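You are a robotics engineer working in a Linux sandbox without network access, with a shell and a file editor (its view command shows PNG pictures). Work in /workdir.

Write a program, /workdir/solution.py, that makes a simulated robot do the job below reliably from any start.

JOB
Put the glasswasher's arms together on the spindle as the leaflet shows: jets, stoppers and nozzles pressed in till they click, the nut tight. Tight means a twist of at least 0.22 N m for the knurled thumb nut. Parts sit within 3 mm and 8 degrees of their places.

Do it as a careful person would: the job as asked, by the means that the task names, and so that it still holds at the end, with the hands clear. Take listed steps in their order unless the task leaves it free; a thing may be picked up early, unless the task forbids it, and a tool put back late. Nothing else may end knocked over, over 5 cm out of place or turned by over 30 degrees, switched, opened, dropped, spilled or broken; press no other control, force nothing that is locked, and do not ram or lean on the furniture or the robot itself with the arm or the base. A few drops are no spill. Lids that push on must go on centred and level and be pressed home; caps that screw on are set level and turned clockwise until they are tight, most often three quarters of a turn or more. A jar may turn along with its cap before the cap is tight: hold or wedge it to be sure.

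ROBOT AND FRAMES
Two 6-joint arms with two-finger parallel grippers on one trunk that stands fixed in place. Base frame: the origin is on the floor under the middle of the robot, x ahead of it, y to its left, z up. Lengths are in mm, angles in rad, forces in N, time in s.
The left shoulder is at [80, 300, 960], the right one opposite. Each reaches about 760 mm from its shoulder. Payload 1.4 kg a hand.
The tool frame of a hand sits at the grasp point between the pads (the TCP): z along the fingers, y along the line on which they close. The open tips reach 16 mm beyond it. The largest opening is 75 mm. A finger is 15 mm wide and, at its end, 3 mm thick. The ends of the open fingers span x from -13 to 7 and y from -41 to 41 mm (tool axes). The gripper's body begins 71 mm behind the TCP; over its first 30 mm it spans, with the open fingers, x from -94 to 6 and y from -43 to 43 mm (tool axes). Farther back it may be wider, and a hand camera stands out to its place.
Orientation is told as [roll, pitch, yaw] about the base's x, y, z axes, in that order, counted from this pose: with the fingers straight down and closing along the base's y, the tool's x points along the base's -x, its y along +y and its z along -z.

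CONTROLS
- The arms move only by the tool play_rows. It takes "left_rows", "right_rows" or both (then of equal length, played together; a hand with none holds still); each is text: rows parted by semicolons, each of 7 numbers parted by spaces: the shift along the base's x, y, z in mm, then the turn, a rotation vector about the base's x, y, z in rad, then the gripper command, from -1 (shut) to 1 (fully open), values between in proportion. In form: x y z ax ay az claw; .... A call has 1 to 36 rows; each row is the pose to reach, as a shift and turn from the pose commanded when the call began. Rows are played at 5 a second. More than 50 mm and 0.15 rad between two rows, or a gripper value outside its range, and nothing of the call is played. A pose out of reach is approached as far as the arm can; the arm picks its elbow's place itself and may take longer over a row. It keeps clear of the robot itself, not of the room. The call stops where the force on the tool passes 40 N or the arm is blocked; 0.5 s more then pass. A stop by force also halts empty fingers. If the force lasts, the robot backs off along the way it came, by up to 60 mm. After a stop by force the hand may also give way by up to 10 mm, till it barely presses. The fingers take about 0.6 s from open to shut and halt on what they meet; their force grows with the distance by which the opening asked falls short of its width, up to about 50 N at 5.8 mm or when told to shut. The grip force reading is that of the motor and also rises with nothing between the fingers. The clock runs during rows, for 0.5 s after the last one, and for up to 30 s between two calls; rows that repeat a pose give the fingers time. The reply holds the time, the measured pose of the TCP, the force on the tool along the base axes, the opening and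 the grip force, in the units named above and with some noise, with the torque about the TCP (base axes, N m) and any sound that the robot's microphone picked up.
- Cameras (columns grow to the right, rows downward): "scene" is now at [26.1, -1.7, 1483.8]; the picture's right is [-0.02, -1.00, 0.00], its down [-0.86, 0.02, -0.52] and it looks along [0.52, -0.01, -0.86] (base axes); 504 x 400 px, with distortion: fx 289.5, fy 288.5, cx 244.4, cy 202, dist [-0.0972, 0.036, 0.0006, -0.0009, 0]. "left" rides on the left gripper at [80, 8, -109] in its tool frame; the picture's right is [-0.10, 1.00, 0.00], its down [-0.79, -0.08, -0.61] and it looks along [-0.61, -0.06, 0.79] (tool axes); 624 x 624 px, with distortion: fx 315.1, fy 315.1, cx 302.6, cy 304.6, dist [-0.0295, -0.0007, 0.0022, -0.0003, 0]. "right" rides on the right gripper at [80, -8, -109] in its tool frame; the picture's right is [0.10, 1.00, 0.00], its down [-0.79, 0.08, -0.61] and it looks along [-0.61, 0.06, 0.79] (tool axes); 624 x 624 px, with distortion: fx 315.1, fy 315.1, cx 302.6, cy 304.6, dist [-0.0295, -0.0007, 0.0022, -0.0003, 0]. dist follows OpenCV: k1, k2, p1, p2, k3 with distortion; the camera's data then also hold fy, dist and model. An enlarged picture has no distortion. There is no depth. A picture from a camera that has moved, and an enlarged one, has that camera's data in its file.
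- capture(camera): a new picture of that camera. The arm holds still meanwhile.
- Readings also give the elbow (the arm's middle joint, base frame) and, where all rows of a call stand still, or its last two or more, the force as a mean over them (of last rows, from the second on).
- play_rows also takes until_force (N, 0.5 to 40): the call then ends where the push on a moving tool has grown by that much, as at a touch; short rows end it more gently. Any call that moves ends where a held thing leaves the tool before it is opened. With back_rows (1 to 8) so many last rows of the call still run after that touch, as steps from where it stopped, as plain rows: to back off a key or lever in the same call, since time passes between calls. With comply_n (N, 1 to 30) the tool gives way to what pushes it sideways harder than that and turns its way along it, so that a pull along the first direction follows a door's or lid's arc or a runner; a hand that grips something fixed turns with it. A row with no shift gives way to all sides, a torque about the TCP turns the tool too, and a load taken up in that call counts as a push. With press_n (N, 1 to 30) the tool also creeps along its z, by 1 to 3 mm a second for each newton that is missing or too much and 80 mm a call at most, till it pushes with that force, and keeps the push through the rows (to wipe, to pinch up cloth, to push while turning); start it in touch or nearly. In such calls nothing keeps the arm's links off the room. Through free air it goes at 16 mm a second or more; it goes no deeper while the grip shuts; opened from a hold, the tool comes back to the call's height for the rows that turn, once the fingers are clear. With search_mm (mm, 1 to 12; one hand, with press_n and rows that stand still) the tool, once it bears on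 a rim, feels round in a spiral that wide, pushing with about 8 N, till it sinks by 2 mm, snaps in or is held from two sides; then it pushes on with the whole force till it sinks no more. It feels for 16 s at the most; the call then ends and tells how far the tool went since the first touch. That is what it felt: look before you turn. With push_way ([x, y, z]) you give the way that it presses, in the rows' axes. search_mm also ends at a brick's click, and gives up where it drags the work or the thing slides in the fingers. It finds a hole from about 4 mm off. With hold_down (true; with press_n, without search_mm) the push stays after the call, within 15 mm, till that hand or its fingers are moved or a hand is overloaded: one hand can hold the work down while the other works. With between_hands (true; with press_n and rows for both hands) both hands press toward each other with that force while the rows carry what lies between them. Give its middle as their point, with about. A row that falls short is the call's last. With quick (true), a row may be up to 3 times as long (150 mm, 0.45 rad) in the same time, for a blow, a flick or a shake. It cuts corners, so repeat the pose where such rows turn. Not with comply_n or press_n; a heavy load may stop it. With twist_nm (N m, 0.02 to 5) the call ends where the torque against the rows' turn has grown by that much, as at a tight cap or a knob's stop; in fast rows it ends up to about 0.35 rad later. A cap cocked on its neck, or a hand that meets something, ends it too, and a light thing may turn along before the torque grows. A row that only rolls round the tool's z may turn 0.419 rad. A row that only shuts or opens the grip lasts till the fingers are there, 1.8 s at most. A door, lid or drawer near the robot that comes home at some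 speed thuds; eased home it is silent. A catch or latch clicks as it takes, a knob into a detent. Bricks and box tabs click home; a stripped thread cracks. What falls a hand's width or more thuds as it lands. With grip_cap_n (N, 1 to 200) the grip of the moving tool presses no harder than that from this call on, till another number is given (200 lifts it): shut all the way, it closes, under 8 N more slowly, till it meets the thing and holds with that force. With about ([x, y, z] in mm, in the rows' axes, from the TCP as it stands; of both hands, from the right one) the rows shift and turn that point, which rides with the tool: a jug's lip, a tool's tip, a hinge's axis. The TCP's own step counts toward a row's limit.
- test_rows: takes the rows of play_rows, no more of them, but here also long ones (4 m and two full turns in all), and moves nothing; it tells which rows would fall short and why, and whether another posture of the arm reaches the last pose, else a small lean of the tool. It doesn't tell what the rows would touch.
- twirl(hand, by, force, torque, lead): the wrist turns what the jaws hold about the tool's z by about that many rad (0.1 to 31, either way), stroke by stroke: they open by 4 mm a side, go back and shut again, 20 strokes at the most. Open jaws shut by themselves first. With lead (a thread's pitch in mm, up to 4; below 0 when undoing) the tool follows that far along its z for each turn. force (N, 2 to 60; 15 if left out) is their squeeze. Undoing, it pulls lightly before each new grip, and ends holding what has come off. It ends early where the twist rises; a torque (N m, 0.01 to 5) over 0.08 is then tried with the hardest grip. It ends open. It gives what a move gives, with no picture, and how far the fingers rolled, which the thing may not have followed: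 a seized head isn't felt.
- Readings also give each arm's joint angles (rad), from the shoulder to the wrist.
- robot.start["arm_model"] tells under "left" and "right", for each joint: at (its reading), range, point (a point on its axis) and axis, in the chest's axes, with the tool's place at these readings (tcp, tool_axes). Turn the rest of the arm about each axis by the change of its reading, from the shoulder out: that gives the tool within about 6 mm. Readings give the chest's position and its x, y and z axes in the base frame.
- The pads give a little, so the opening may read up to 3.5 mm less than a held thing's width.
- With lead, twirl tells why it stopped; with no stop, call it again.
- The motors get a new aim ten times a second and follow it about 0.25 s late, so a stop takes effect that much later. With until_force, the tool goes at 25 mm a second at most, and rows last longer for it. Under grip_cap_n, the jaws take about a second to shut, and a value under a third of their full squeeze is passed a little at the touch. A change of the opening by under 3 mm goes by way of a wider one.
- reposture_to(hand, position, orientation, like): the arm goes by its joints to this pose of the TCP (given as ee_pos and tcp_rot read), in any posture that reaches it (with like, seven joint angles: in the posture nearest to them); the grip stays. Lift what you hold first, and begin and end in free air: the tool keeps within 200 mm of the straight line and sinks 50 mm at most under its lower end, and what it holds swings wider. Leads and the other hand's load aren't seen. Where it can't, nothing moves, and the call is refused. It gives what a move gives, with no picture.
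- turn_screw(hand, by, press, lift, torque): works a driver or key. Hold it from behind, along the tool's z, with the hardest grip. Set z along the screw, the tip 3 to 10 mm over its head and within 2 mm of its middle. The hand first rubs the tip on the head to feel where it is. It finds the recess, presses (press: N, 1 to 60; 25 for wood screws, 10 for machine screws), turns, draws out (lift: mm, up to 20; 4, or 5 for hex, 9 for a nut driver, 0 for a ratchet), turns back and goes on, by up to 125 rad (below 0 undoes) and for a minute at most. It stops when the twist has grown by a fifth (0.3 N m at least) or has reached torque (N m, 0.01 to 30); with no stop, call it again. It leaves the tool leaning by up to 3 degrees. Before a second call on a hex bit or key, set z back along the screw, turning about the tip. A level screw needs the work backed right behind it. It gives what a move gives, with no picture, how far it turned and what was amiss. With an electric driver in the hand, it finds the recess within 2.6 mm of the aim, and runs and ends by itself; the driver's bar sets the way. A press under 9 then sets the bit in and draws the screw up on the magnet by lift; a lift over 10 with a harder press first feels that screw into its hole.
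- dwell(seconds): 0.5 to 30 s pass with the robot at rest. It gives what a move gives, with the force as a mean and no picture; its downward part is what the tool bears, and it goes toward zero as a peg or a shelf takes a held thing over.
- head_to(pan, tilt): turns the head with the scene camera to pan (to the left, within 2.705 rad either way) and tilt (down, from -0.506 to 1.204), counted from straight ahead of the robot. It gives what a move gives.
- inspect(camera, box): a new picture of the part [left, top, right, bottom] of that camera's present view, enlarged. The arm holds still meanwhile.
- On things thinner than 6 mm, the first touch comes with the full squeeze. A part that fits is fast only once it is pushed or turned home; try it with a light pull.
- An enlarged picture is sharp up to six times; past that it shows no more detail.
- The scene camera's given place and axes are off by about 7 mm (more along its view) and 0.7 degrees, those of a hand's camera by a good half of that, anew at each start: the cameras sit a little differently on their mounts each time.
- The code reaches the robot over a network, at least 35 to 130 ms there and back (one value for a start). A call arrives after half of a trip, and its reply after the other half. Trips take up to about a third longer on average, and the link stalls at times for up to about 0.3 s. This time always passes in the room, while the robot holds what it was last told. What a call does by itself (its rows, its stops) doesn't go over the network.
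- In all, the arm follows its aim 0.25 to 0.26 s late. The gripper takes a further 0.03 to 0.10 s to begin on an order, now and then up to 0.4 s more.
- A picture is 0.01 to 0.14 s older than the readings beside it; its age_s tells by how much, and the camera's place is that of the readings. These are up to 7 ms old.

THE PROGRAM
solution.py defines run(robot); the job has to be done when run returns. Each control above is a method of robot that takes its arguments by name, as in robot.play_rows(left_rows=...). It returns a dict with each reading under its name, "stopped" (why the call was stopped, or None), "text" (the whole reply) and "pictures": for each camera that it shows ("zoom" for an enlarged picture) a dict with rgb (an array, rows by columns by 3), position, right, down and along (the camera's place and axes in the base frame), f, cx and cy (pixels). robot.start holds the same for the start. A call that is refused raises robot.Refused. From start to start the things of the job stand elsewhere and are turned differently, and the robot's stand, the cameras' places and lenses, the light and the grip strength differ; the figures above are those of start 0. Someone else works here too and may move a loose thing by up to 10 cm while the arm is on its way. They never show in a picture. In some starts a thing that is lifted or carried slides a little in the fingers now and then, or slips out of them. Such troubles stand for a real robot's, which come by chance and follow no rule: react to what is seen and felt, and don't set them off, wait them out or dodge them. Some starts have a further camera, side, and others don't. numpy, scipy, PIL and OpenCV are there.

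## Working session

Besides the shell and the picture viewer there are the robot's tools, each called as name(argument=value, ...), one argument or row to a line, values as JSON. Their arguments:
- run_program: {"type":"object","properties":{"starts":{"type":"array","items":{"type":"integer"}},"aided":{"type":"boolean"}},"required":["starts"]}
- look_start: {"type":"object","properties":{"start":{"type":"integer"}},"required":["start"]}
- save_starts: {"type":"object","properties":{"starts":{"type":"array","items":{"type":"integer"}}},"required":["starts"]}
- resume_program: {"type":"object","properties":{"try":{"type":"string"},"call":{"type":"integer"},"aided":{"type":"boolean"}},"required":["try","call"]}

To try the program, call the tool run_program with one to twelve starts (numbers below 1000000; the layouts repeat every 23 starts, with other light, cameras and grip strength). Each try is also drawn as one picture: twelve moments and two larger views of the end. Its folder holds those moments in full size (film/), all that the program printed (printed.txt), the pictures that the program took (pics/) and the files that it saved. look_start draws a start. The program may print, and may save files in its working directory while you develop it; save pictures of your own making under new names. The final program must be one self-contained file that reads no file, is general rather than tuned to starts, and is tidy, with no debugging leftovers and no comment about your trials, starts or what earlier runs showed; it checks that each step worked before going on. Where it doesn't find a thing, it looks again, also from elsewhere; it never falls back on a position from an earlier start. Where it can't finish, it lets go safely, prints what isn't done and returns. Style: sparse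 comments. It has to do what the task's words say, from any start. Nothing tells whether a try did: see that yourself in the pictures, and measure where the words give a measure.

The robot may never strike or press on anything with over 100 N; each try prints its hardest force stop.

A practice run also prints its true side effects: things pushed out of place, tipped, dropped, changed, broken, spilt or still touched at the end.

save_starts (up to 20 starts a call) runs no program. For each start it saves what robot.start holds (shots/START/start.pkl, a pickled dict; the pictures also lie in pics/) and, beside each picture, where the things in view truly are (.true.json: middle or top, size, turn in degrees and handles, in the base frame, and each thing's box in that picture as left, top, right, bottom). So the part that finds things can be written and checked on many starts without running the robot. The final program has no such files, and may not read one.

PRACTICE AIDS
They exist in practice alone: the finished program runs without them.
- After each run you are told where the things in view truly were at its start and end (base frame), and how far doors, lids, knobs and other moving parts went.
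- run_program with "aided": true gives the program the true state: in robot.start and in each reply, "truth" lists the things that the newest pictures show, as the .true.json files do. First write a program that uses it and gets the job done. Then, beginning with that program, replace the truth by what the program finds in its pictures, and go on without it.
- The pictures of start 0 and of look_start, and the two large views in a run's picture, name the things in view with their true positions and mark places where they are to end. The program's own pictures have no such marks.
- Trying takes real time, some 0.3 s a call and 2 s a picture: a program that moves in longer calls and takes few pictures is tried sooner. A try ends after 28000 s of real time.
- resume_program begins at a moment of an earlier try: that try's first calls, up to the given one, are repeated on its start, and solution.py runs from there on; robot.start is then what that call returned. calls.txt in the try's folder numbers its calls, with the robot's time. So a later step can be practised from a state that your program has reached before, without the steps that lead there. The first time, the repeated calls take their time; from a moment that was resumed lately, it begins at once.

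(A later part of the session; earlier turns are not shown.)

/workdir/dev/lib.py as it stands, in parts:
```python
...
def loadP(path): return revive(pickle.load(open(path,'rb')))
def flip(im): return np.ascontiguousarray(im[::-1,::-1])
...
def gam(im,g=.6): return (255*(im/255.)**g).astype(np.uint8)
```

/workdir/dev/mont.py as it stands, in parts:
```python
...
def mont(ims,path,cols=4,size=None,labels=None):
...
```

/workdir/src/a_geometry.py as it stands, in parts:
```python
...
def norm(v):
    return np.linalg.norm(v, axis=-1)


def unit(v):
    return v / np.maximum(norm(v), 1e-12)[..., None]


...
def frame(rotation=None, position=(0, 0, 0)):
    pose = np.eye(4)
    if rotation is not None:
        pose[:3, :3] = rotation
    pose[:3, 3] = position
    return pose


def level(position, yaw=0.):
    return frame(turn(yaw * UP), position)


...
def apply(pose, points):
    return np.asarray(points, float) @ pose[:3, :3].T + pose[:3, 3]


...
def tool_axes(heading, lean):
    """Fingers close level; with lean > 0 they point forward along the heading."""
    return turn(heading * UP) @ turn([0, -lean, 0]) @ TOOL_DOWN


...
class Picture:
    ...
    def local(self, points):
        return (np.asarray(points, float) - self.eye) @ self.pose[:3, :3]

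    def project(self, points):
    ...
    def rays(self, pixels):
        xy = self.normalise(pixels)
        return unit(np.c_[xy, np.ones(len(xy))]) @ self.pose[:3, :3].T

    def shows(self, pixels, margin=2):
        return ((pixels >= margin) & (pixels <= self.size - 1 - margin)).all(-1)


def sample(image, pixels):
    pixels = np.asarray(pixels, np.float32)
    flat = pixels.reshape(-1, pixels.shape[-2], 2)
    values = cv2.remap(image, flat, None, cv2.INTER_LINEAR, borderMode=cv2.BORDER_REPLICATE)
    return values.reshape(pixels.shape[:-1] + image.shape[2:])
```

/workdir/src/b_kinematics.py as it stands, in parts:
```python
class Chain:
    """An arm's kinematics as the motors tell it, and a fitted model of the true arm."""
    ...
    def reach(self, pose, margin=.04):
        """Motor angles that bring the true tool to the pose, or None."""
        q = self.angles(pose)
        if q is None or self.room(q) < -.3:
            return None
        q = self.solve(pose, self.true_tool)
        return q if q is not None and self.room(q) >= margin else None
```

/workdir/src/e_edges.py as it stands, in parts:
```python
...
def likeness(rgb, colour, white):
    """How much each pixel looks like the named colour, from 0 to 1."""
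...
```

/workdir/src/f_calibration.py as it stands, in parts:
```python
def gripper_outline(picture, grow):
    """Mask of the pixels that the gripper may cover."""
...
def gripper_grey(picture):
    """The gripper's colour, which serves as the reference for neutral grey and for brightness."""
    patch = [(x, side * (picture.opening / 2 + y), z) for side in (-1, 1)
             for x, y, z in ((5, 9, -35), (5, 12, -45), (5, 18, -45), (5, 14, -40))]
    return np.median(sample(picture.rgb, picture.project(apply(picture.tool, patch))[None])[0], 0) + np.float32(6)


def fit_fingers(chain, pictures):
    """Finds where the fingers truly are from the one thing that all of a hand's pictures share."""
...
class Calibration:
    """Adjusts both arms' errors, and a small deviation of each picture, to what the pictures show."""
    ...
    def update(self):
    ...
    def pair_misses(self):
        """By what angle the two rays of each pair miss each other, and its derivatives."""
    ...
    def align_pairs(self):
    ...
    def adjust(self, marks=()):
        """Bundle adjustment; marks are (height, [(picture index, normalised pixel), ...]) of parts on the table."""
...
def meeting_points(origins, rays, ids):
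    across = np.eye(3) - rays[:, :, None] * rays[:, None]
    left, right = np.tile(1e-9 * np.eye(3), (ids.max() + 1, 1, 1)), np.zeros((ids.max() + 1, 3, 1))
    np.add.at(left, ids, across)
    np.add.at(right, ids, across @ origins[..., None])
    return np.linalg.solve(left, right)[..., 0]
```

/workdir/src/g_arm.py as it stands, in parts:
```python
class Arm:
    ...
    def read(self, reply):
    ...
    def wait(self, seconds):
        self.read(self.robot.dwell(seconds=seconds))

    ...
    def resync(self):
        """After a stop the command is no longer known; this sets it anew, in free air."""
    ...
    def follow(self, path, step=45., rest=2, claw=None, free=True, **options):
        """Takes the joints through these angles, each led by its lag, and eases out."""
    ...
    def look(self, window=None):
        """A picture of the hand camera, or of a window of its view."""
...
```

View /workdir/start0/pics/000_scene.png

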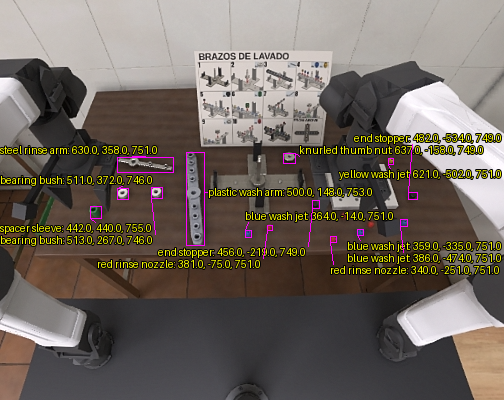

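```bash
cd /workdir; cat dev/t_cal.py; cat dev/mont.py; cat solution.py; ls runs; ls runs/009_start0 runs/009_start0/pics | head -80
```

```text
exec(open('/workdir/dev/lib.py').read())
def blobs(p):
    out=[]; p.white=gripper_grey(p); g=gripper_outline(p,6)
    for c in('blue','red','yellow','green'):
        m=(likeness(p.rgb,c,p.white)>.5).astype(np.uint8)
        n,lab,st,ce=cv2.connectedComponentsWithStats(m)
        for k in range(1,n):
            x,y,w,h,a=st[k]
            if a<40 or x<2 or y<2 or x+w>622 or y+h>622 or g[lab==k].any(): continue
            out.append((c,ce[k]))
    return out
for s in sys.argv[1:]:
    chains,P,truth=load_old(f'runs/010_start{s}')
    S=[p for p in P if p.tag=='survey']; T=[p for p in P if p.tag=='test']
    t=time.process_time(); c=Calibration(chains,S); c.align_pairs(); X=c.adjust(); print(s,'cpu',time.process_time()-t,len(X),'pairs',len(c.pairs), 'inl',(np.abs(c.pair_misses()[0])<.003).mean())
    for h in chains: print(h,((chains[h].errors-Chain.MEAN)/Chain.SPREAD).round(1)[[0,1,2,3,4,5,10,16,22,27,35,36,37,38,39,40,41]])
    print('own',np.abs(c.state[104:].reshape(-1,6)/c.DEVIATION).max(1).round(1))
    tab=X[(np.abs(X[:,2]-740)<15)&(X[:,0]>300)&(X[:,0]<700)]; print('table',len(tab),np.median(tab[:,2]))
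    for p in T: chains[p.side].place(p)
    for name,Q in(('survey',S),('test',T)):
      B=[(p,b) for p in Q for b in blobs(p)]
      for t in truth:
        c=t['name'].split()[0].replace('spacer','green')
        if c not in('blue','red','yellow','green'): continue
        o=[];r=[]
        for p,(cc,px) in B:
            if cc==c:
                ray=p.rays([px])[0]
                if norm(np.cross(ray,t['centre']-p.eye))<30: o.append(p.eye); r.append(ray)
        if len(o)>2:
            o,r=np.array(o),np.array(r); x=meeting_points(o,r,np.zeros(len(o),int))[0]
            print(name,c,t['centre'],x-t['centre'],len(o),np.median(norm(np.cross(r,x-o))).round(2))
import numpy as np, cv2
def mont(ims,path,cols=4,size=None,labels=None):
    ims=[np.ascontiguousarray(i if i.ndim==3 else np.dstack([i]*3)).astype(np.uint8) for i in ims]
    if size: ims=[cv2.resize(i,(size,int(size*i.shape[0]/i.shape[1])),interpolation=cv2.INTER_AREA if size<i.shape[1] else cv2.INTER_CUBIC) for i in ims]
    h=max(i.shape[0] for i in ims); w=max(i.shape[1] for i in ims); cols=min(cols,len(ims)); rows=-(-len(ims)//cols)
    W=np.zeros((rows*h,cols*w,3),np.uint8)
    for k,i in enumerate(ims):
        i=i.copy(); cv2.putText(i,str(labels[k] if labels is not None else k),(3,14),0,.5,(255,255,0),1)
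        W[k//cols*h:k//cols*h+i.shape[0],k%cols*w:k%cols*w+i.shape[1]]=i
    cv2.imwrite(path,W[...,::-1])
exec(open('/workdir/dev/lib.py').read())
def run(robot):
    A={h:Arm(robot,h) for h in SIDES}; P=[]
    def go(h,pos,head,lean,**k):
        a=A[h]; q=a.chain.reach(frame(tool_axes(head*DEG,lean*DEG),pos)); assert q is not None,(h,pos); a.follow([q],**k)
    def shot(h,tag,w=None):
        p=A[h].look(w); p.tag=tag; p.other={o:A[o].pose for o in A}; P.append(p.__dict__)
    for h,sg in SIDES.items():
        go(h,[450,sg*560,1050],sg*35,65)
        for o in(75,40,10,0):
            A[h].set_opening(o); shot(h,f'own{o}')
            if h=='right': shot(h,f'zoom{o}',[170,230,480,540])
        A[h].set_opening(75)
    go('right',[400,-130,930],0,0)
    go('left',[400,60,1000],-75,40); shot('left','other')
    go('left',[400,60,900],-90,45); shot('left','other')
    go('right',[400,-130,930],-60,0);  shot('left','other')
    go('right',[400,-130,930],90,0);  shot('left','other')
    pickle.dump(P,open('P.pkl','wb'))
002_start1
003_start0
004_start0
005_start0
006_start0
007_start0
008_start0
008_start3
009_start0
010_start13
010_start15
010_start18
010_start5
010_start9
011_start15
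012_start15
013_start15
014_start15
015_start15
016_start15
017_start0
runs/009_start0:
calls.txt
film
film.png
log.pkl
out.txt
pics
printed.txt
solution.py

runs/009_start0/pics:
000_left.json
000_left.png
000_right.json
000_right.png
000_scene.json
000_scene.png
003_right.json
003_right.png
004_zoom.json
004_zoom.png
007_right.json
007_right.png
008_zoom.json
008_zoom.png
009_zoom.json
009_zoom.png
011_right.json
011_right.png
012_zoom.json
012_zoom.png
013_zoom.json
013_zoom.png
014_zoom.json
014_zoom.png
018_right.json
018_right.png
019_zoom.json
019_zoom.png
020_zoom.json
020_zoom.png
021_zoom.json
021_zoom.png
023_right.json
023_right.png
024_zoom.json
024_zoom.png
029_left.json
029_left.png
030_zoom.json
030_zoom.png
031_zoom.json
031_zoom.png
034_left.json
034_left.png
035_zoom.json
035_zoom.png
037_left.json
037_left.png
038_zoom.json
038_zoom.png
039_zoom.json
039_zoom.png
042_left.json
042_left.png
043_zoom.json
043_zoom.png
044_zoom.json
044_zoom.png
046_left.json
046_left.png
047_zoom.json
047_zoom.png
053_left.json
053_left.png
054_zoom.json
054_zoom.png
055_zoom.json
055_zoom.png
057_left.json
```

```bash
cd /workdir; cat > solution.py <<'EOF'
exec(open('/workdir/dev/lib.py').read())
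POSES=[(300,330,990,0,-5),(290,510,980,25,0),(390,580,960,50,10),(450,560,960,-30,20),(500,480,950,10,22),(520,330,960,-5,20),(470,400,920,-75,30),(380,300,930,-100,-10),(450,230,940,65,5),(510,170,960,-25,25),(480,80,950,-70,30),(400,60,950,15,20),(310,110,970,-20,-5)]
def run(robot):
    A={h:Arm(robot,h) for h in SIDES}; P=[]; log=open('log.txt','w'); truth=[]
    def go(h,pos,head,lean,**k):
        a=A[h]; goal=frame(tool_axes(head*DEG,lean*DEG),pos); q=a.chain.reach(goal)
        if q is None: print('unreach',h,pos,file=log); return False
        a.follow([q],**k); print(h,pos,gap(a.pose,goal)[:3],(a.q-q)*1000,file=log); return True
    def shot(h,tag,w=None):
        p=A[h].look(w); p.tag=tag; P.append(p.__dict__)
    for h,sg in SIDES.items(): go(h,[250,sg*480,1000],0,0)
    for h,sg in SIDES.items():
        for k,(x,y,z,head,lean) in enumerate(POSES):
            if go(h,[x,sg*y,z],sg*head,lean):
                shot(h,'survey'); truth+=A[h].reply.get('truth',[])
                if k in (2,7): A[h].wait(.5); shot(h,'again'); truth+=A[h].reply.get('truth',[])
        go(h,[250,sg*480,1000],0,0)
    pickle.dump(P,open('P.pkl','wb'))
    pickle.dump(dict(start={k:v for k,v in robot.start.items() if k!='pictures'},truth=truth),open('S.pkl','wb'))
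EOF
```

```text
(no output)
```

run_program(
  starts=[0,11,17],
  aided=true,
)

```text
start 0: the program ran to its end; ended at 108 s after 64 calls; force stops 0; side effects: none; picture: runs/018_start0/film.png
truly, at the start (base frame, mm): plastic wash arm middle [500.0, 148.0, 753.0], turned 8.0 degrees; spacer sleeve middle [442.0, 440.0, 755.0], turned -74.0 degrees; steel rinse arm middle [630.0, 358.0, 751.0], turned 77.0 degrees; bearing bush middle [511.0, 372.0, 746.0], turned -94.0 degrees; bearing bush middle [513.0, 267.0, 746.0], turned 79.0 degrees; knurled thumb nut middle [637.0, -158.0, 749.0], turned -1.0 degrees; yellow wash jet middle [621.0, -502.0, 751.0], turned -176.0 degrees; blue wash jet middle [364.0, -14.0, 751.0], turned -28.0 degrees; blue wash jet middle [359.0, -335.0, 751.0], turned 13.0 degrees; blue wash jet middle [500.0, -256.0, 751.0], turned -88.0 degrees; blue wash jet middle [386.0, -474.0, 751.0], turned 69.0 degrees; yellow wash jet middle [639.0, -398.0, 751.0], turned -26.0 degrees; end stopper middle [456.0, -219.0, 749.0], turned 151.0 degrees; end stopper middle [482.0, -534.0, 749.0], turned 93.0 degrees; red rinse nozzle middle [381.0, -75.0, 751.0], turned -131.0 degrees; red rinse nozzle middle [340.0, -251.0, 751.0], turned -149.0 degrees
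truly, at the end (base frame, mm): plastic wash arm middle [500.0, 148.0, 753.0], turned 8.0 degrees; spacer sleeve middle [442.0, 440.0, 755.0], turned -74.0 degrees; steel rinse arm middle [630.0, 358.0, 751.0], turned 77.0 degrees; bearing bush middle [511.0, 372.0, 746.0], turned -94.0 degrees; bearing bush middle [513.0, 267.0, 746.0], turned 79.0 degrees; knurled thumb nut middle [637.0, -158.0, 749.0], turned -1.0 degrees; yellow wash jet middle [621.0, -502.0, 751.0], turned -176.0 degrees; blue wash jet middle [364.0, -14.0, 751.0], turned -28.0 degrees; blue wash jet middle [359.0, -335.0, 751.0], turned 13.0 degrees; blue wash jet middle [500.0, -256.0, 751.0], turned -88.0 degrees; blue wash jet middle [386.0, -474.0, 751.0], turned 69.0 degrees; yellow wash jet middle [639.0, -398.0, 751.0], turned -26.0 degrees; end stopper middle [456.0, -219.0, 749.0], turned 151.0 degrees; end stopper middle [482.0, -534.0, 749.0], turned 93.0 degrees; red rinse nozzle middle [381.0, -75.0, 751.0], turned -131.0 degrees; red rinse nozzle middle [340.0, -251.0, 751.0], turned -149.0 degrees

start 11: the program ran to its end; ended at 108 s after 64 calls; force stops 0; side effects: none; picture: runs/018_start11/film.png
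truly, at the start (base frame, mm): plastic wash arm middle [550.0, 238.0, 753.0], turned -175.0 degrees; spacer sleeve middle [375.0, 141.0, 755.0], turned -68.0 degrees; steel rinse arm middle [545.0, 352.0, 751.0], turned 15.0 degrees; bearing bush middle [442.0, 467.0, 746.0], turned -87.0 degrees; bearing bush middle [378.0, 18.0, 746.0], turned -127.0 degrees; knurled thumb nut middle [411.0, -85.0, 749.0], turned -14.0 degrees; yellow wash jet middle [396.0, -297.0, 751.0], turned -161.0 degrees; blue wash jet middle [486.0, 67.0, 751.0], turned 5.0 degrees; blue wash jet middle [404.0, -466.0, 751.0], turned 35.0 degrees; blue wash jet middle [617.0, -366.0, 751.0], turned -68.0 degrees; blue wash jet middle [652.0, -298.0, 751.0], turned -91.0 degrees; yellow wash jet middle [434.0, -265.0, 763.0], turned -2.0 degrees; end stopper middle [427.0, -146.0, 749.0], turned 131.0 degrees; end stopper middle [605.0, -487.0, 749.0], turned 77.0 degrees; red rinse nozzle middle [572.0, -86.0, 756.0], turned -138.0 degrees; red rinse nozzle middle [339.0, -232.0, 751.0], turned 114.0 degrees
truly, at the end (base frame, mm): plastic wash arm middle [550.0, 238.0, 753.0], turned -175.0 degrees; spacer sleeve middle [375.0, 141.0, 755.0], turned -68.0 degrees; steel rinse arm middle [545.0, 352.0, 751.0], turned 15.0 degrees; bearing bush middle [442.0, 467.0, 746.0], turned -87.0 degrees; bearing bush middle [378.0, 18.0, 746.0], turned -127.0 degrees; knurled thumb nut middle [411.0, -85.0, 749.0], turned -14.0 degrees; yellow wash jet middle [396.0, -297.0, 751.0], turned -161.0 degrees; blue wash jet middle [486.0, 67.0, 751.0], turned 5.0 degrees; blue wash jet middle [404.0, -466.0, 751.0], turned 35.0 degrees; blue wash jet middle [617.0, -366.0, 751.0], turned -68.0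 degrees; blue wash jet middle [652.0, -298.0, 751.0], turned -91.0 degrees; yellow wash jet middle [434.0, -265.0, 763.0], turned -2.0 degrees; end stopper middle [427.0, -146.0, 749.0], turned 131.0 degrees; end stopper middle [605.0, -487.0, 749.0], turned 77.0 degrees; red rinse nozzle middle [572.0, -86.0, 756.0], turned -138.0 degrees; red rinse nozzle middle [339.0, -232.0, 751.0], turned 114.0 degrees

start 17: the program ran to its end; ended at 107 s after 64 calls; force stops 0; side effects: none; picture: runs/018_start17/film.png
truly, at the start (base frame, mm): plastic wash arm middle [342.0, 66.0, 753.0], turned -88.0 degrees; spacer sleeve middle [645.0, 138.0, 755.0], turned -16.0 degrees; steel rinse arm middle [547.0, 307.0, 751.0], turned -16.0 degrees; bearing bush middle [419.0, 155.0, 746.0], turned 11.0 degrees; bearing bush middle [453.0, 446.0, 746.0], turned -33.0 degrees; knurled thumb nut middle [353.0, -407.0, 749.0], turned 103.0 degrees; yellow wash jet middle [396.0, -323.0, 751.0], turned -167.0 degrees; blue wash jet middle [554.0, 34.0, 756.0], turned 31.0 degrees; blue wash jet middle [640.0, -126.0, 751.0], turned -116.0 degrees; blue wash jet middle [404.0, -471.0, 751.0], turned 92.0 degrees; blue wash jet middle [515.0, -181.0, 751.0], turned -88.0 degrees; yellow wash jet middle [397.0, -83.0, 751.0], turned -49.0 degrees; end stopper middle [644.0, -296.0, 749.0], turned 156.0 degrees; end stopper middle [397.0, -177.0, 749.0], turned -134.0 degrees; red rinse nozzle middle [478.0, 59.0, 751.0], turned 168.0 degrees; red rinse nozzle middle [456.0, -74.0, 751.0], turned -25.0 degrees
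truly, at the end (base frame, mm): plastic wash arm middle [342.0, 66.0, 753.0], turned -88.0 degrees; spacer sleeve middle [645.0, 138.0, 755.0], turned -16.0 degrees; steel rinse arm middle [547.0, 307.0, 751.0], turned -16.0 degrees; bearing bush middle [419.0, 155.0, 746.0], turned 11.0 degrees; bearing bush middle [453.0, 446.0, 746.0], turned -33.0 degrees; knurled thumb nut middle [353.0, -407.0, 749.0], turned 103.0 degrees; yellow wash jet middle [396.0, -323.0, 751.0], turned -167.0 degrees; blue wash jet middle [554.0, 34.0, 756.0], turned 31.0 degrees; blue wash jet middle [640.0, -126.0, 751.0], turned -116.0 degrees; blue wash jet middle [404.0, -471.0, 751.0], turned 92.0 degrees; blue wash jet middle [515.0, -181.0, 751.0], turned -88.0 degrees; yellow wash jet middle [397.0, -83.0, 751.0], turned -49.0 degrees; end stopper middle [644.0, -296.0, 749.0], turned 156.0 degrees; end stopper middle [397.0, -177.0, 749.0], turned -134.0 degrees; red rinse nozzle middle [478.0, 59.0, 751.0], turned 168.0 degrees; red rinse nozzle middle [456.0, -74.0, 751.0], turned -25.0 degrees
```

```bash
cd /workdir; cat runs/018_start0/log.txt; cat >> dev/lib.py <<'EOF'
def load_run(path):
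    S=pickle.load(open(path+'/S.pkl','rb')); am=S['start']['arm_model']
    chains={h:Chain(am[h],np.array(S['start']['chest position'])) for h in SIDES}
    P=loadP(path+'/P.pkl')
    truth=list({(t['name'],tuple(np.round(t['centre']))):t for t in S['truth']}.values())
    return chains,P,truth
EOF
cat > /tmp/a.py <<'EOF'
exec(open('/workdir/dev/lib.py').read())
chains,P,truth=load_run('runs/018_start0')
print(len(truth)); print(truth[0])
for i,p in enumerate(P):
    if p.tag=='again':
        a=cv2.cvtColor(P[i-1].rgb,cv2.COLOR_RGB2GRAY); b=cv2.cvtColor(p.rgb,cv2.COLOR_RGB2GRAY)
        print(cv2.phaseCorrelate(a[20:220].astype(np.float32),b[20:220].astype(np.float32)), gap(p.read,P[i-1].read))
S=[p for p in P if p.tag=='survey']
mont([flip(p.rgb) for p in S],'/tmp/m.png',7,280)
EOF
python /tmp/a.py
```

```text
right [250, -480, 1000] [-0.89 -1.92 -1.58] [ 2.32  2.59  6.79 -9.1  19.16  4.1 ]
left [250, 480, 1000] [ 0.85 -0.51 -2.35] [ 0.54  5.61  4.62 -5.59  0.03 -3.5 ]
right [300, -330, 990] [-1.05 -0.7  -0.52] [-3.99  5.2  -0.69  6.55 -6.67 -1.95]
right [290, -510, 980] [-0.18 -0.12 -0.03] [ 0.33 -1.47  3.14 -3.77  6.63 -5.09]
right [390, -580, 960] [0.5  1.81 1.09] [ 0.75 -3.61  3.16 -0.65 -2.53 -1.39]
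right [450, -560, 960] [-1.46 -0.89  1.81] [  0.55   5.96 -16.92  14.22   4.03   1.02]
right [500, -480, 950] [-1.94 -0.47 -4.2 ] [ 0.36  8.38 -1.33  6.78  3.57 -1.74]
right [520, -330, 960] [-1.97 -0.69 -3.41] [-0.75 -1.32 12.92 -2.63 -0.58  2.34]
right [470, -400, 920] [ 0.36 -0.34  2.92] [ -0.17   1.53 -13.7   12.19   3.75   2.6 ]
right [380, -300, 930] [-0.73  0.84 -0.2 ] [-0.32 -2.94  0.18  0.75 -9.1   1.48]
right [450, -230, 940] [-1.47  0.01 -0.32] [-1.96 -4.99 10.31 -3.91 -3.33 -3.11]
right [510, -170, 960] [-1.22 -1.35  0.91] [-1.07 -2.69  1.22  4.22 -3.12  2.26]
right [480, -80, 950] [ 0.46 -0.44  0.32] [ 1.2   2.32 -3.88  4.14 -0.54 -3.6 ]
right [400, -60, 950] [ 1.61  0.41 -1.23] [-0.39  2.52  0.17 -6.58 -1.34 -3.67]
right [310, -110, 970] [-1.21 -0.69 -1.02] [ 0.22 -4.06  8.97 -1.93  2.85  2.91]
right [250, -480, 1000] [ 1.74 -1.5   0.35] [ -1.64  -4.89   1.26 -10.54   3.28  -1.75]
left [300, 330, 990] [-5.44  1.2  -2.29] [-2.98  0.98 15.02  9.07  3.9  -2.78]
left [290, 510, 980] [ 1.94 -0.73 -0.56] [ 1.49  1.22  0.98 -6.21 -5.26  1.1 ]
left [390, 580, 960] [ 1.88 -0.73  2.19] [ 1.3  -3.43 -1.58 -3.82 -0.39  2.85]
left [450, 560, 960] [-1.36  0.67  1.96] [-0.29 -9.22 10.   -5.06  0.92  6.31]
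left [500, 480, 950] [ 0.43  1.27 -2.81] [ 1.42 10.94 -9.49  3.78  5.48 -1.9 ]
left [520, 330, 960] [-1.46  0.29 -4.01] [ 1.08  2.73  8.56 -0.7   2.29  3.98]
left [470, 400, 920] [-0.53 -0.16  0.93] [ 1.07 -0.81 -2.31  4.53  5.87  3.02]
left [380, 300, 930] [ 0.93 -0.14  2.1 ] [-3.42 -7.23 -4.   -0.75 -8.55  0.73]
left [450, 230, 940] [-0.36 -1.41 -0.13] [ 0.93  5.   -5.48  6.57 -3.85  0.13]
left [510, 170, 960] [-0.2  -0.14 -1.2 ] [ 2.62  4.96 -2.73  2.28 -1.07 -2.67]
left [480, 80, 950] [-0.34  1.84 -0.27] [-0.6  -1.62  4.12  1.94  0.52 -1.51]
left [400, 60, 950] [2.19 0.07 0.67] [-0.37  2.46 -6.99  0.11  3.48 -1.96]
left [310, 110, 970] [-1.12 -0.61  0.26] [ 1.11 -1.73  0.52  3.   -1.89  1.85]
left [250, 480, 1000] [ 0.53 -0.48  2.04] [-0.25 -6.6  -2.97  0.03  0.54 -0.34]
16
{'name': 'plastic wash arm', 'centre': [500.0, 148.0, 753.0], 'size': [334.0, 44.0, 26.0], 'yaw': 8.0, 'tilt': 0, 'foot_top_z': [740.0, 766.0]}
((0.6675942686709959, -0.20067753787544973), 1.0182926820068359) [ 0.  -0.1  0.  -0.  -0.  -0. ]
((0.37188235762931754, -0.012361186368252675), 0.9798564334716797) [-0.1  0.1  0.  -0.   0.   0. ]
((0.3688460182076483, -0.2085035457200206), 1.024401859375) [ 0.  0.  0.  0. -0.  0.]
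((0.6402942894395665, -0.07597393564866195), 0.9877493051757813) [-0.1 -0.1  0.   0.   0.  -0. ]
```

View /tmp/m.png

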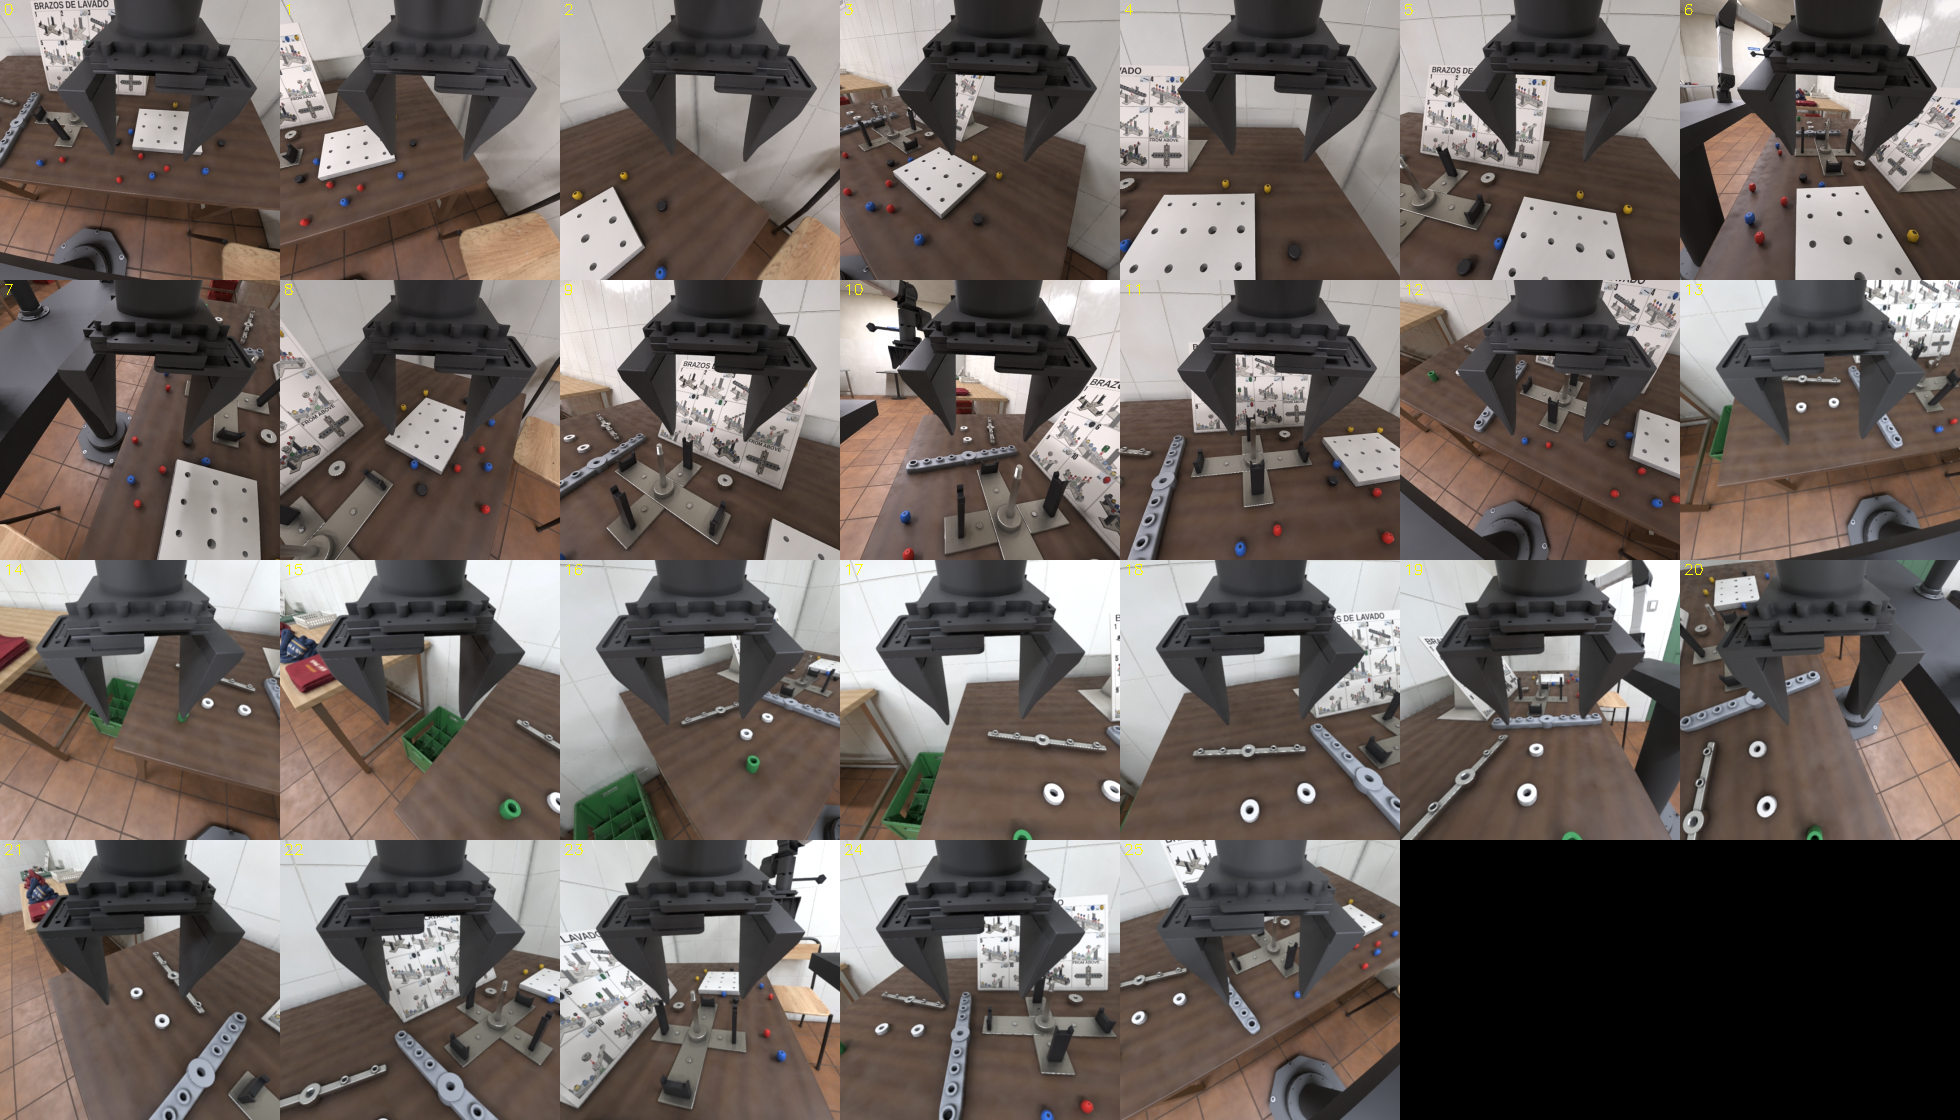

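```bash
cd /workdir; cat > dev/t_cal2.py <<'EOF'
exec(open('/workdir/dev/lib.py').read())
def blobs(p):
    out=[]; p.white=gripper_grey(p); g=gripper_outline(p,6)
    for c in('blue','red','yellow','green'):
        m=(likeness(p.rgb,c,p.white)>.5).astype(np.uint8)
        n,lab,st,ce=cv2.connectedComponentsWithStats(m)
        for k in range(1,n):
            x,y,w,h,a=st[k]
            if a<40 or x<2 or y<2 or x+w>622 or y+h>622 or g[lab==k].any(): continue
            out.append((c,ce[k]))
    return out
for path in sys.argv[1:]:
    chains,P,truth=load_run(path)
    S=[p for p in P if p.tag=='survey']
    t=time.process_time(); c=Calibration(chains,S); c.align_pairs(); X=c.adjust(); print(path,'cpu',time.process_time()-t,len(X),'pairs',len(c.pairs), 'inl',(np.abs(c.pair_misses()[0])<.003).mean())
    for h in chains: print(h,((chains[h].errors-Chain.MEAN)/Chain.SPREAD).round(1)[[0,1,2,3,4,5,10,16,22,27,35,36,37,38,39,40,41,42,43,44,45,46,47,48,49,50,51]])
    own=c.state[104:].reshape(-1,6); print('own rms',own[:,:3].std(0),own[:,3:].std(0)/DEG)
    tab=X[(np.abs(X[:,2]-740)<15)&(X[:,0]>300)&(X[:,0]<700)]; print('table',len(tab),np.median(tab[:,2]))
    B=[(p,b) for p in S for b in blobs(p)]
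    for t in truth:
        c=t['name'].split()[0].replace('spacer','green')
        if c not in('blue','red','yellow','green'): continue
        o=[];r=[]
        for p,(cc,px) in B:
            if cc==c:
                ray=p.rays([px])[0]
                if norm(np.cross(ray,t['centre']-p.eye))<30: o.append(p.eye); r.append(ray)
        if len(o)>2:
            o,r=np.array(o),np.array(r); x=meeting_points(o,r,np.zeros(len(o),int))[0]
            print(c,t['centre'],x-t['centre'],len(o),np.median(norm(np.cross(r,x-o))).round(2))
EOF
python dev/t_cal2.py runs/018_start0 runs/018_start11 runs/018_start17
```

```text
runs/018_start0 cpu 12.014470936999999 560 pairs 14000 inl 0.3489285714285714
right [-0.3  0.4 -0.1 -0.1 -0.4  0.2  0.2  0.5 -0.5  0.6  0.4  1.6  1.5 -1.5 -0.6 -0.3 -0.4  0.4  0.3  0.5  0.4 -1.7 -0.5 -0.7  0.4 -0.1  1.1]
left [ 0.2 -0.4  0.2  0.   0.4 -0.1 -0.1  0.8  0.3  1.2 -1.1 -0.1  1.  -0.5  1.6 -1.6 -0.1  0.   0.2  1.1 -0.6 -1.4 -0.1 -0.1  0.   0.6  1. ]
own rms [0.23 0.23 0.26] [0.04 0.06 0.04]
table 40 746.8915106113457
green [442.0, 440.0, 755.0] [-3.78  4.96  1.59] 3 0.44
yellow [621.0, -502.0, 751.0] [ 0.9   5.57 -0.59] 9 0.64
blue [364.0, -14.0, 751.0] [-1.49  3.67  1.65] 6 0.22
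blue [359.0, -335.0, 751.0] [0.38 3.84 1.32] 8 0.22
blue [500.0, -256.0, 751.0] [-0.39  5.11  1.91] 13 0.88
blue [386.0, -474.0, 751.0] [0.98 4.09 1.1 ] 4 0.33
yellow [639.0, -398.0, 751.0] [ 0.67  5.35 -0.74] 11 0.35
red [381.0, -75.0, 751.0] [-0.99  3.75  0.44] 9 0.3
red [340.0, -251.0, 751.0] [0.04 3.58 0.28] 10 0.23
runs/018_start11 cpu 9.689160027 503 pairs 10857 inl 0.39670258819194987
right [-0.5  0.3  0.   1.3 -0.1  0.9  0.4  0.2 -1.1 -1.6  0.2  0.  -0.3 -0.3 -1.1 -0.9  0.   0.7 -0.  -0.3  0.2 -1.6  0.3 -0.6  0.5  0.6  1.5]
left [ 0.4 -0.3  0.1 -1.3  0.1 -0.8  0.6  0.3 -0.7  0.1 -0.5 -0.6  0.   0.7 -0.9 -0.8  0.   0.3  0.   0.2 -0.4 -1.2  0.5 -0.   0.1  0.7  1.9]
own rms [0.19 0.21 0.2 ] [0.04 0.05 0.05]
table 27 749.3656365241404
green [375.0, 141.0, 755.0] [ 8.38 -3.19 -0.29] 6 0.52
yellow [396.0, -297.0, 751.0] [ 4.27 -3.92 -0.94] 10 0.42
blue [486.0, 67.0, 751.0] [ 7.58 -4.06 -0.98] 13 0.51
blue [404.0, -466.0, 751.0] [ 2.84 -3.79 -0.61] 4 0.38
blue [617.0, -366.0, 751.0] [ 4.37 -5.84 -1.48] 13 0.59
blue [652.0, -298.0, 751.0] [ 4.62 -6.12 -3.04] 13 0.31
yellow [434.0, -265.0, 763.0] [ 3.93 -4.   -1.8 ] 9 0.4
red [572.0, -86.0, 756.0] [ 6.27 -5.28 -2.24] 12 0.32
red [339.0, -232.0, 751.0] [ 4.96 -3.4  -0.9 ] 7 0.33
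runs/018_start17 cpu 10.741766568000003 363 pairs 9017 inl 0.32760341577021185
right [ 0.6 -0.5 -0.2  0.1 -0.1  0.8  0.7  1.1  0.4  0.6 -2.8 -1.8 -0.2  1.6 -0.1 -0.4  0.3  0.4  0.5  1.  -0.4 -1.7 -0.8 -0.5  0.1  0.1  1.5]
left [-0.6  0.5  0.5 -0.3  0.1 -1.1  1.1  0.2 -0.1  1.8  0.  -1.9  0.5  1.6 -0.5  0.1 -0.1  0.5  0.2 -0.2 -0.3 -1.7  0.  -0.2 -0.4  0.4  1. ]
own rms [0.22 0.23 0.23] [0.03 0.05 0.05]
table 34 744.6753862928631
green [645.0, 138.0, 755.0] [-4.71  8.44 -2.75] 11 0.95
yellow [396.0, -323.0, 751.0] [-3.92  6.6  -1.69] 10 0.45
blue [554.0, 34.0, 756.0] [-6.33  8.06 -0.31] 11 0.74
blue [640.0, -126.0, 751.0] [-4.45  7.81 -2.56] 12 0.32
blue [515.0, -181.0, 751.0] [-4.65  7.79 -0.93] 10 0.67
yellow [397.0, -83.0, 751.0] [-4.61  6.95 -0.78] 7 0.4
red [478.0, 59.0, 751.0] [-5.93  7.56 -1.46] 9 0.46
red [456.0, -74.0, 751.0] [-5.26  7.11 -1.15] 11 0.58
red [527.0, -283.0, 764.0] [-3.98  7.38 -1.47] 11 0.26
red [610.0, -459.0, 751.0] [-3.03  7.19 -3.93] 10 0.41
```

```bash
cd /workdir; tail -3 runs/018_start0/calls.txt; cat > /tmp/a.py <<'EOF'
exec(open('/workdir/dev/lib.py').read())
chains,P,truth=load_run('runs/018_start0')
S=[p for p in P if p.tag=='survey']
c=Calibration(chains,S); c.align_pairs(); X=c.adjust()
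for h in chains: print(fit_fingers(chains[h],[p for p in S if p.side==h]), gap(chains[h].grip,np.eye(4)))
pickle.dump((chains,[p.__dict__ for p in S]),open('/tmp/c0.pkl','wb')) if 0 else pickle.dump(({h:c.__dict__ for h,c in chains.items()},[p.__dict__ for p in S]),open('dev/c0.pkl','wb'))
# orthophoto
xs=np.arange(760,260,-.8); ys=np.arange(560,-660,-.8)
G=np.stack(np.broadcast_arrays(xs[:,None],ys[None],746.),-1)
ims=[]
for p in S:
    px=p.project(G); ok=p.shows(px)&(p.local(G)[...,2]>50)&(sample(gripper_outline(p,5).astype(np.uint8),px)==0)&((p.eye[2]-746)/norm(G-p.eye)>.45)
    im=sample(p.rgb,px).astype(np.float32); im[~ok]=np.nan; ims.append(im.astype(np.float16))
m=np.nan_to_num(np.nanmedian(np.array(ims),0)).astype(np.uint8)
cv2.imwrite('/tmp/m.png',m[...,::-1])
EOF
python /tmp/a.py 2>&1 | grep -v Warn
```

```text
62 103.8 s play_rows
63 103.9 s capture
64 107.7 s play_rows
0.9743589743589743 [-0.42  0.13 -0.11 -0.    0.    0.  ]
1.0 [-0.92 -0.99 -0.8  -0.    0.    0.  ]
```

View /tmp/m.png

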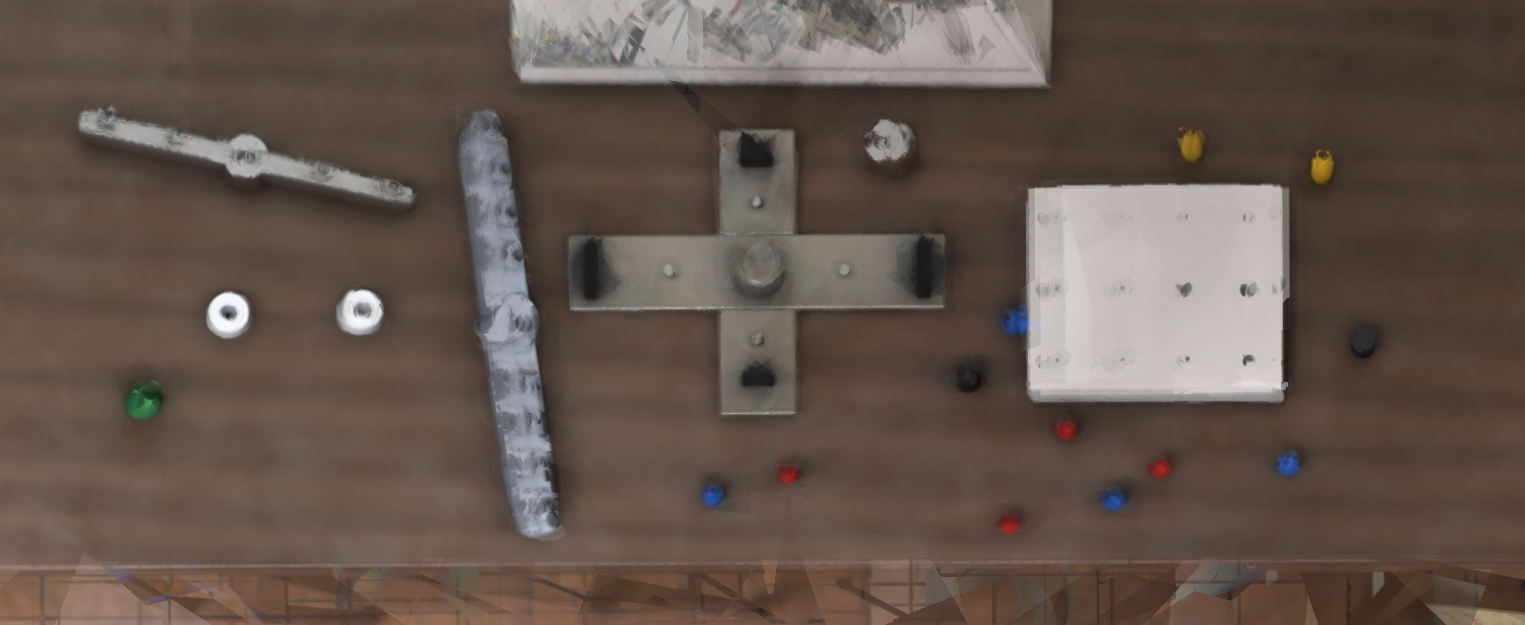

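```bash
cd /workdir; cat > solution.py <<'EOF'
exec(open('/workdir/dev/lib.py').read())
def run(robot):
    S=pickle.load(open('/workdir/runs/018_start0/S.pkl','rb'))['start']
    for k in('arm_model','chest position'): robot.start[k]=S[k]
    cs,_=pickle.load(open('/workdir/dev/c0.pkl','rb'))
    A={h:Arm(robot,h) for h in SIDES}; P=[]; log=open('log.txt','w')
    for h in A: A[h].chain.__dict__.update(cs[h]); A[h].lost=True; A[h].resync(); print('resync',A[h].lost,(A[h].aim-A[h].q)*1000,file=log)
    def go(h,goal):
        a=A[h]; q=a.chain.reach(goal)
        if q is None: print('unreach',h,goal[:3,3],file=log); return False
        a.follow([q]); return True
    def up(h):
        a=A[h]; p=a.pose
        if p[2,3]<930:
            for back in (0,30,60,100):
                g=p.copy(); g[2,3]=935; g[:2,3]-=back*unit(p[:2,3]-a.chain.shoulder[:2])
                if a.chain.reach(g) is not None: return go(h,g)
    def view(h,target,head,lean,back,zooms,tag):
        R=tool_axes(head*DEG,lean*DEG); goal=frame(R,np.array(target)-R@vec(20,0,back))
        if A[h].chain.reach(goal) is None: print('unreach',tag,head,lean,file=log); return
        up(h)
        if goal[2,3]<930:
            for b in (0,30,60,100):
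                g=goal.copy(); g[2,3]=935; g[:2,3]-=b*unit(goal[:2,3]-A[h].chain.shoulder[:2])
                if A[h].chain.reach(g) is not None: go(h,g); break
        go(h,goal); p=A[h].look(); p.tag=tag; P.append(p.__dict__)
        for name,pt,r in zooms:
            c=p.project(pt); w=max(52,r*p.f/p.local(pt)[2]); c=np.clip(c,w,623-w)
            z=A[h].look([int(v) for v in (*(c-w),*(c+w))]); z.tag=name; P.append(z.__dict__)
    st=vec(543,-46,0)
    Z=[('spindle',st+[0,0,850],30),('boss',st+[0,0,760],40)]
    post=[('post',st+[-88,0,825],30)]; post2=[('post2',st+[88,0,825],30)]; cr=[('cradle',st+[0,-133,770],40)]; cl=[('cradle2',st+[0,133,770],40)]
    view('right',st+[-30,0,830],0,40,170,Z+post+post2,'stand')
    view('right',st+[0,-40,830],80,40,170,Z+post+post2+cr,'stand')
    view('right',st+[0,-133,780],85,40,110,cr,'stand')
    view('right',st+[0,-133,780],10,25,110,cr+[('nut',vec(637,-154,750),25)],'stand')
    view('right',st+[-88,0,820],30,5,110,post+Z,'stand')
    view('right',vec(637,-154,750),10,35,110,[('nut',vec(637,-154,750),25)],'nut')
    view('right',vec(456,-215,750),-10,40,70,[('stopper',vec(456,-215,750),15),('blue',vec(500,-251,751),15)],'small')
    view('right',vec(386,-470,751),-90,45,70,[('blue',vec(386,-470,751),15),('stopper',vec(482,-530,750),15)],'small')
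    view('right',vec(340,-247,751),90,45,60,[('red',vec(340,-247,751),15)],'small')
    view('right',vec(340,-247,751),20,-15,60,[('red',vec(340,-247,751),15),('blue',vec(359,-331,751),15)],'small')
    view('right',vec(630,-450,751),0,40,90,[('yellow',vec(621,-497,751),15),('yellow',vec(639,-393,751),15)],'small')
    view('right',vec(520,-370,760),0,0,130,[('rack',vec(520,-370,760),70)],'rack')
    up('right'); go('right',frame(tool_axes(0,0),[250,-480,1000]))
    w=level(vec(500,152,760),8*DEG); W=[('wash',apply(w,[x,0,0]),45) for x in(-125,-60,0,60,125)]
    view('left',vec(490,152,760),-10,0,130,W,'wash')
    view('left',vec(500,152,760),-82,42,120,W,'wash')
    view('left',vec(370,135,760),-85,45,70,W[:2],'wash')
    w=level(vec(628,362,755),77*DEG); W=[('rinse',apply(w,[x,0,0]),40) for x in(-105,-55,0,55,105)]
    view('left',vec(628,362,755),-13,42,110,W,'rinse')
    view('left',vec(628,362,755),-5,25,110,W,'rinse')
    view('left',vec(511,376,746),0,45,70,[('bush',vec(511,376,746),22)],'bush')
    view('left',vec(511,376,746),0,0,70,[('bush',vec(511,376,746),22)],'bush')
    view('left',vec(440,445,755),20,45,70,[('sleeve',vec(440,445,755),22)],'sleeve')
    view('left',vec(440,445,755),20,-10,70,[('sleeve',vec(440,445,755),22)],'sleeve')
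    view('left',st+[0,40,830],-80,40,170,Z+post+post2+cl,'stand')
    up('left')
    pickle.dump(P,open('P.pkl','wb'))
EOF
```

```text
(no output)
```

resume_program(
  try="018_start0",
  call=64,
)

```text
start 0: the program ran to its end; ended at 267 s after 123 calls; force stops 0; side effects: none; picture: runs/019_start0/film.png
truly, at the start (base frame, mm): plastic wash arm middle [500.0, 148.0, 753.0], turned 8.0 degrees; spacer sleeve middle [442.0, 440.0, 755.0], turned -74.0 degrees; steel rinse arm middle [630.0, 358.0, 751.0], turned 77.0 degrees; bearing bush middle [511.0, 372.0, 746.0], turned -94.0 degrees; bearing bush middle [513.0, 267.0, 746.0], turned 79.0 degrees; knurled thumb nut middle [637.0, -158.0, 749.0], turned -1.0 degrees; yellow wash jet middle [621.0, -502.0, 751.0], turned -176.0 degrees; blue wash jet middle [364.0, -14.0, 751.0], turned -28.0 degrees; blue wash jet middle [359.0, -335.0, 751.0], turned 13.0 degrees; blue wash jet middle [500.0, -256.0, 751.0], turned -88.0 degrees; blue wash jet middle [386.0, -474.0, 751.0], turned 69.0 degrees; yellow wash jet middle [639.0, -398.0, 751.0], turned -26.0 degrees; end stopper middle [456.0, -219.0, 749.0], turned 151.0 degrees; end stopper middle [482.0, -534.0, 749.0], turned 93.0 degrees; red rinse nozzle middle [381.0, -75.0, 751.0], turned -131.0 degrees; red rinse nozzle middle [340.0, -251.0, 751.0], turned -149.0 degrees
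truly, at the end (base frame, mm): plastic wash arm middle [500.0, 148.0, 753.0], turned 8.0 degrees; steel rinse arm middle [630.0, 358.0, 751.0], turned 77.0 degrees; bearing bush middle [511.0, 372.0, 746.0], turned -94.0 degrees; bearing bush middle [513.0, 267.0, 746.0], turned 79.0 degrees; knurled thumb nut middle [637.0, -158.0, 749.0], turned -1.0 degrees; yellow wash jet middle [621.0, -502.0, 751.0], turned -176.0 degrees; blue wash jet middle [364.0, -14.0, 751.0], turned -28.0 degrees; blue wash jet middle [359.0, -335.0, 751.0], turned 13.0 degrees; blue wash jet middle [500.0, -256.0, 751.0], turned -88.0 degrees; blue wash jet middle [386.0, -474.0, 751.0], turned 69.0 degrees; yellow wash jet middle [639.0, -398.0, 751.0], turned -26.0 degrees; end stopper middle [474.0, -147.0, 749.0], turned 150.0 degrees; end stopper middle [482.0, -534.0, 749.0], turned 93.0 degrees; red rinse nozzle middle [381.0, -75.0, 751.0], turned -131.0 degrees; red rinse nozzle middle [340.0, -251.0, 751.0], turned -149.0 degrees; red rinse nozzle middle [415.0, -298.0, 751.0], turned 124.0 degrees
```

```bash
cd /workdir; cat runs/019_start0/log.txt; cat > /tmp/a.py <<'EOF'
exec(open('/workdir/dev/lib.py').read())
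P=loadP('runs/019_start0/P.pkl')
Z=[(i,p) for i,p in enumerate(P) if not p.dist.any()]
print(len(P),len(Z))
mont([flip(gam(p.rgb,.8)) for i,p in Z],'/tmp/m.png',10,196,[f'{i} {p.tag}' for i,p in Z])
EOF
python /tmp/a.py 2>&1 | grep -v Warn
```

```text
resync False [-0.98 -0.75  0.43 -0.31  0.79 -0.99]
resync False [-0.9   0.68 -1.93  0.64  0.79 -0.91]
unreach stand 30 5
unreach rack 0 0
unreach wash -10 0
67 48
```

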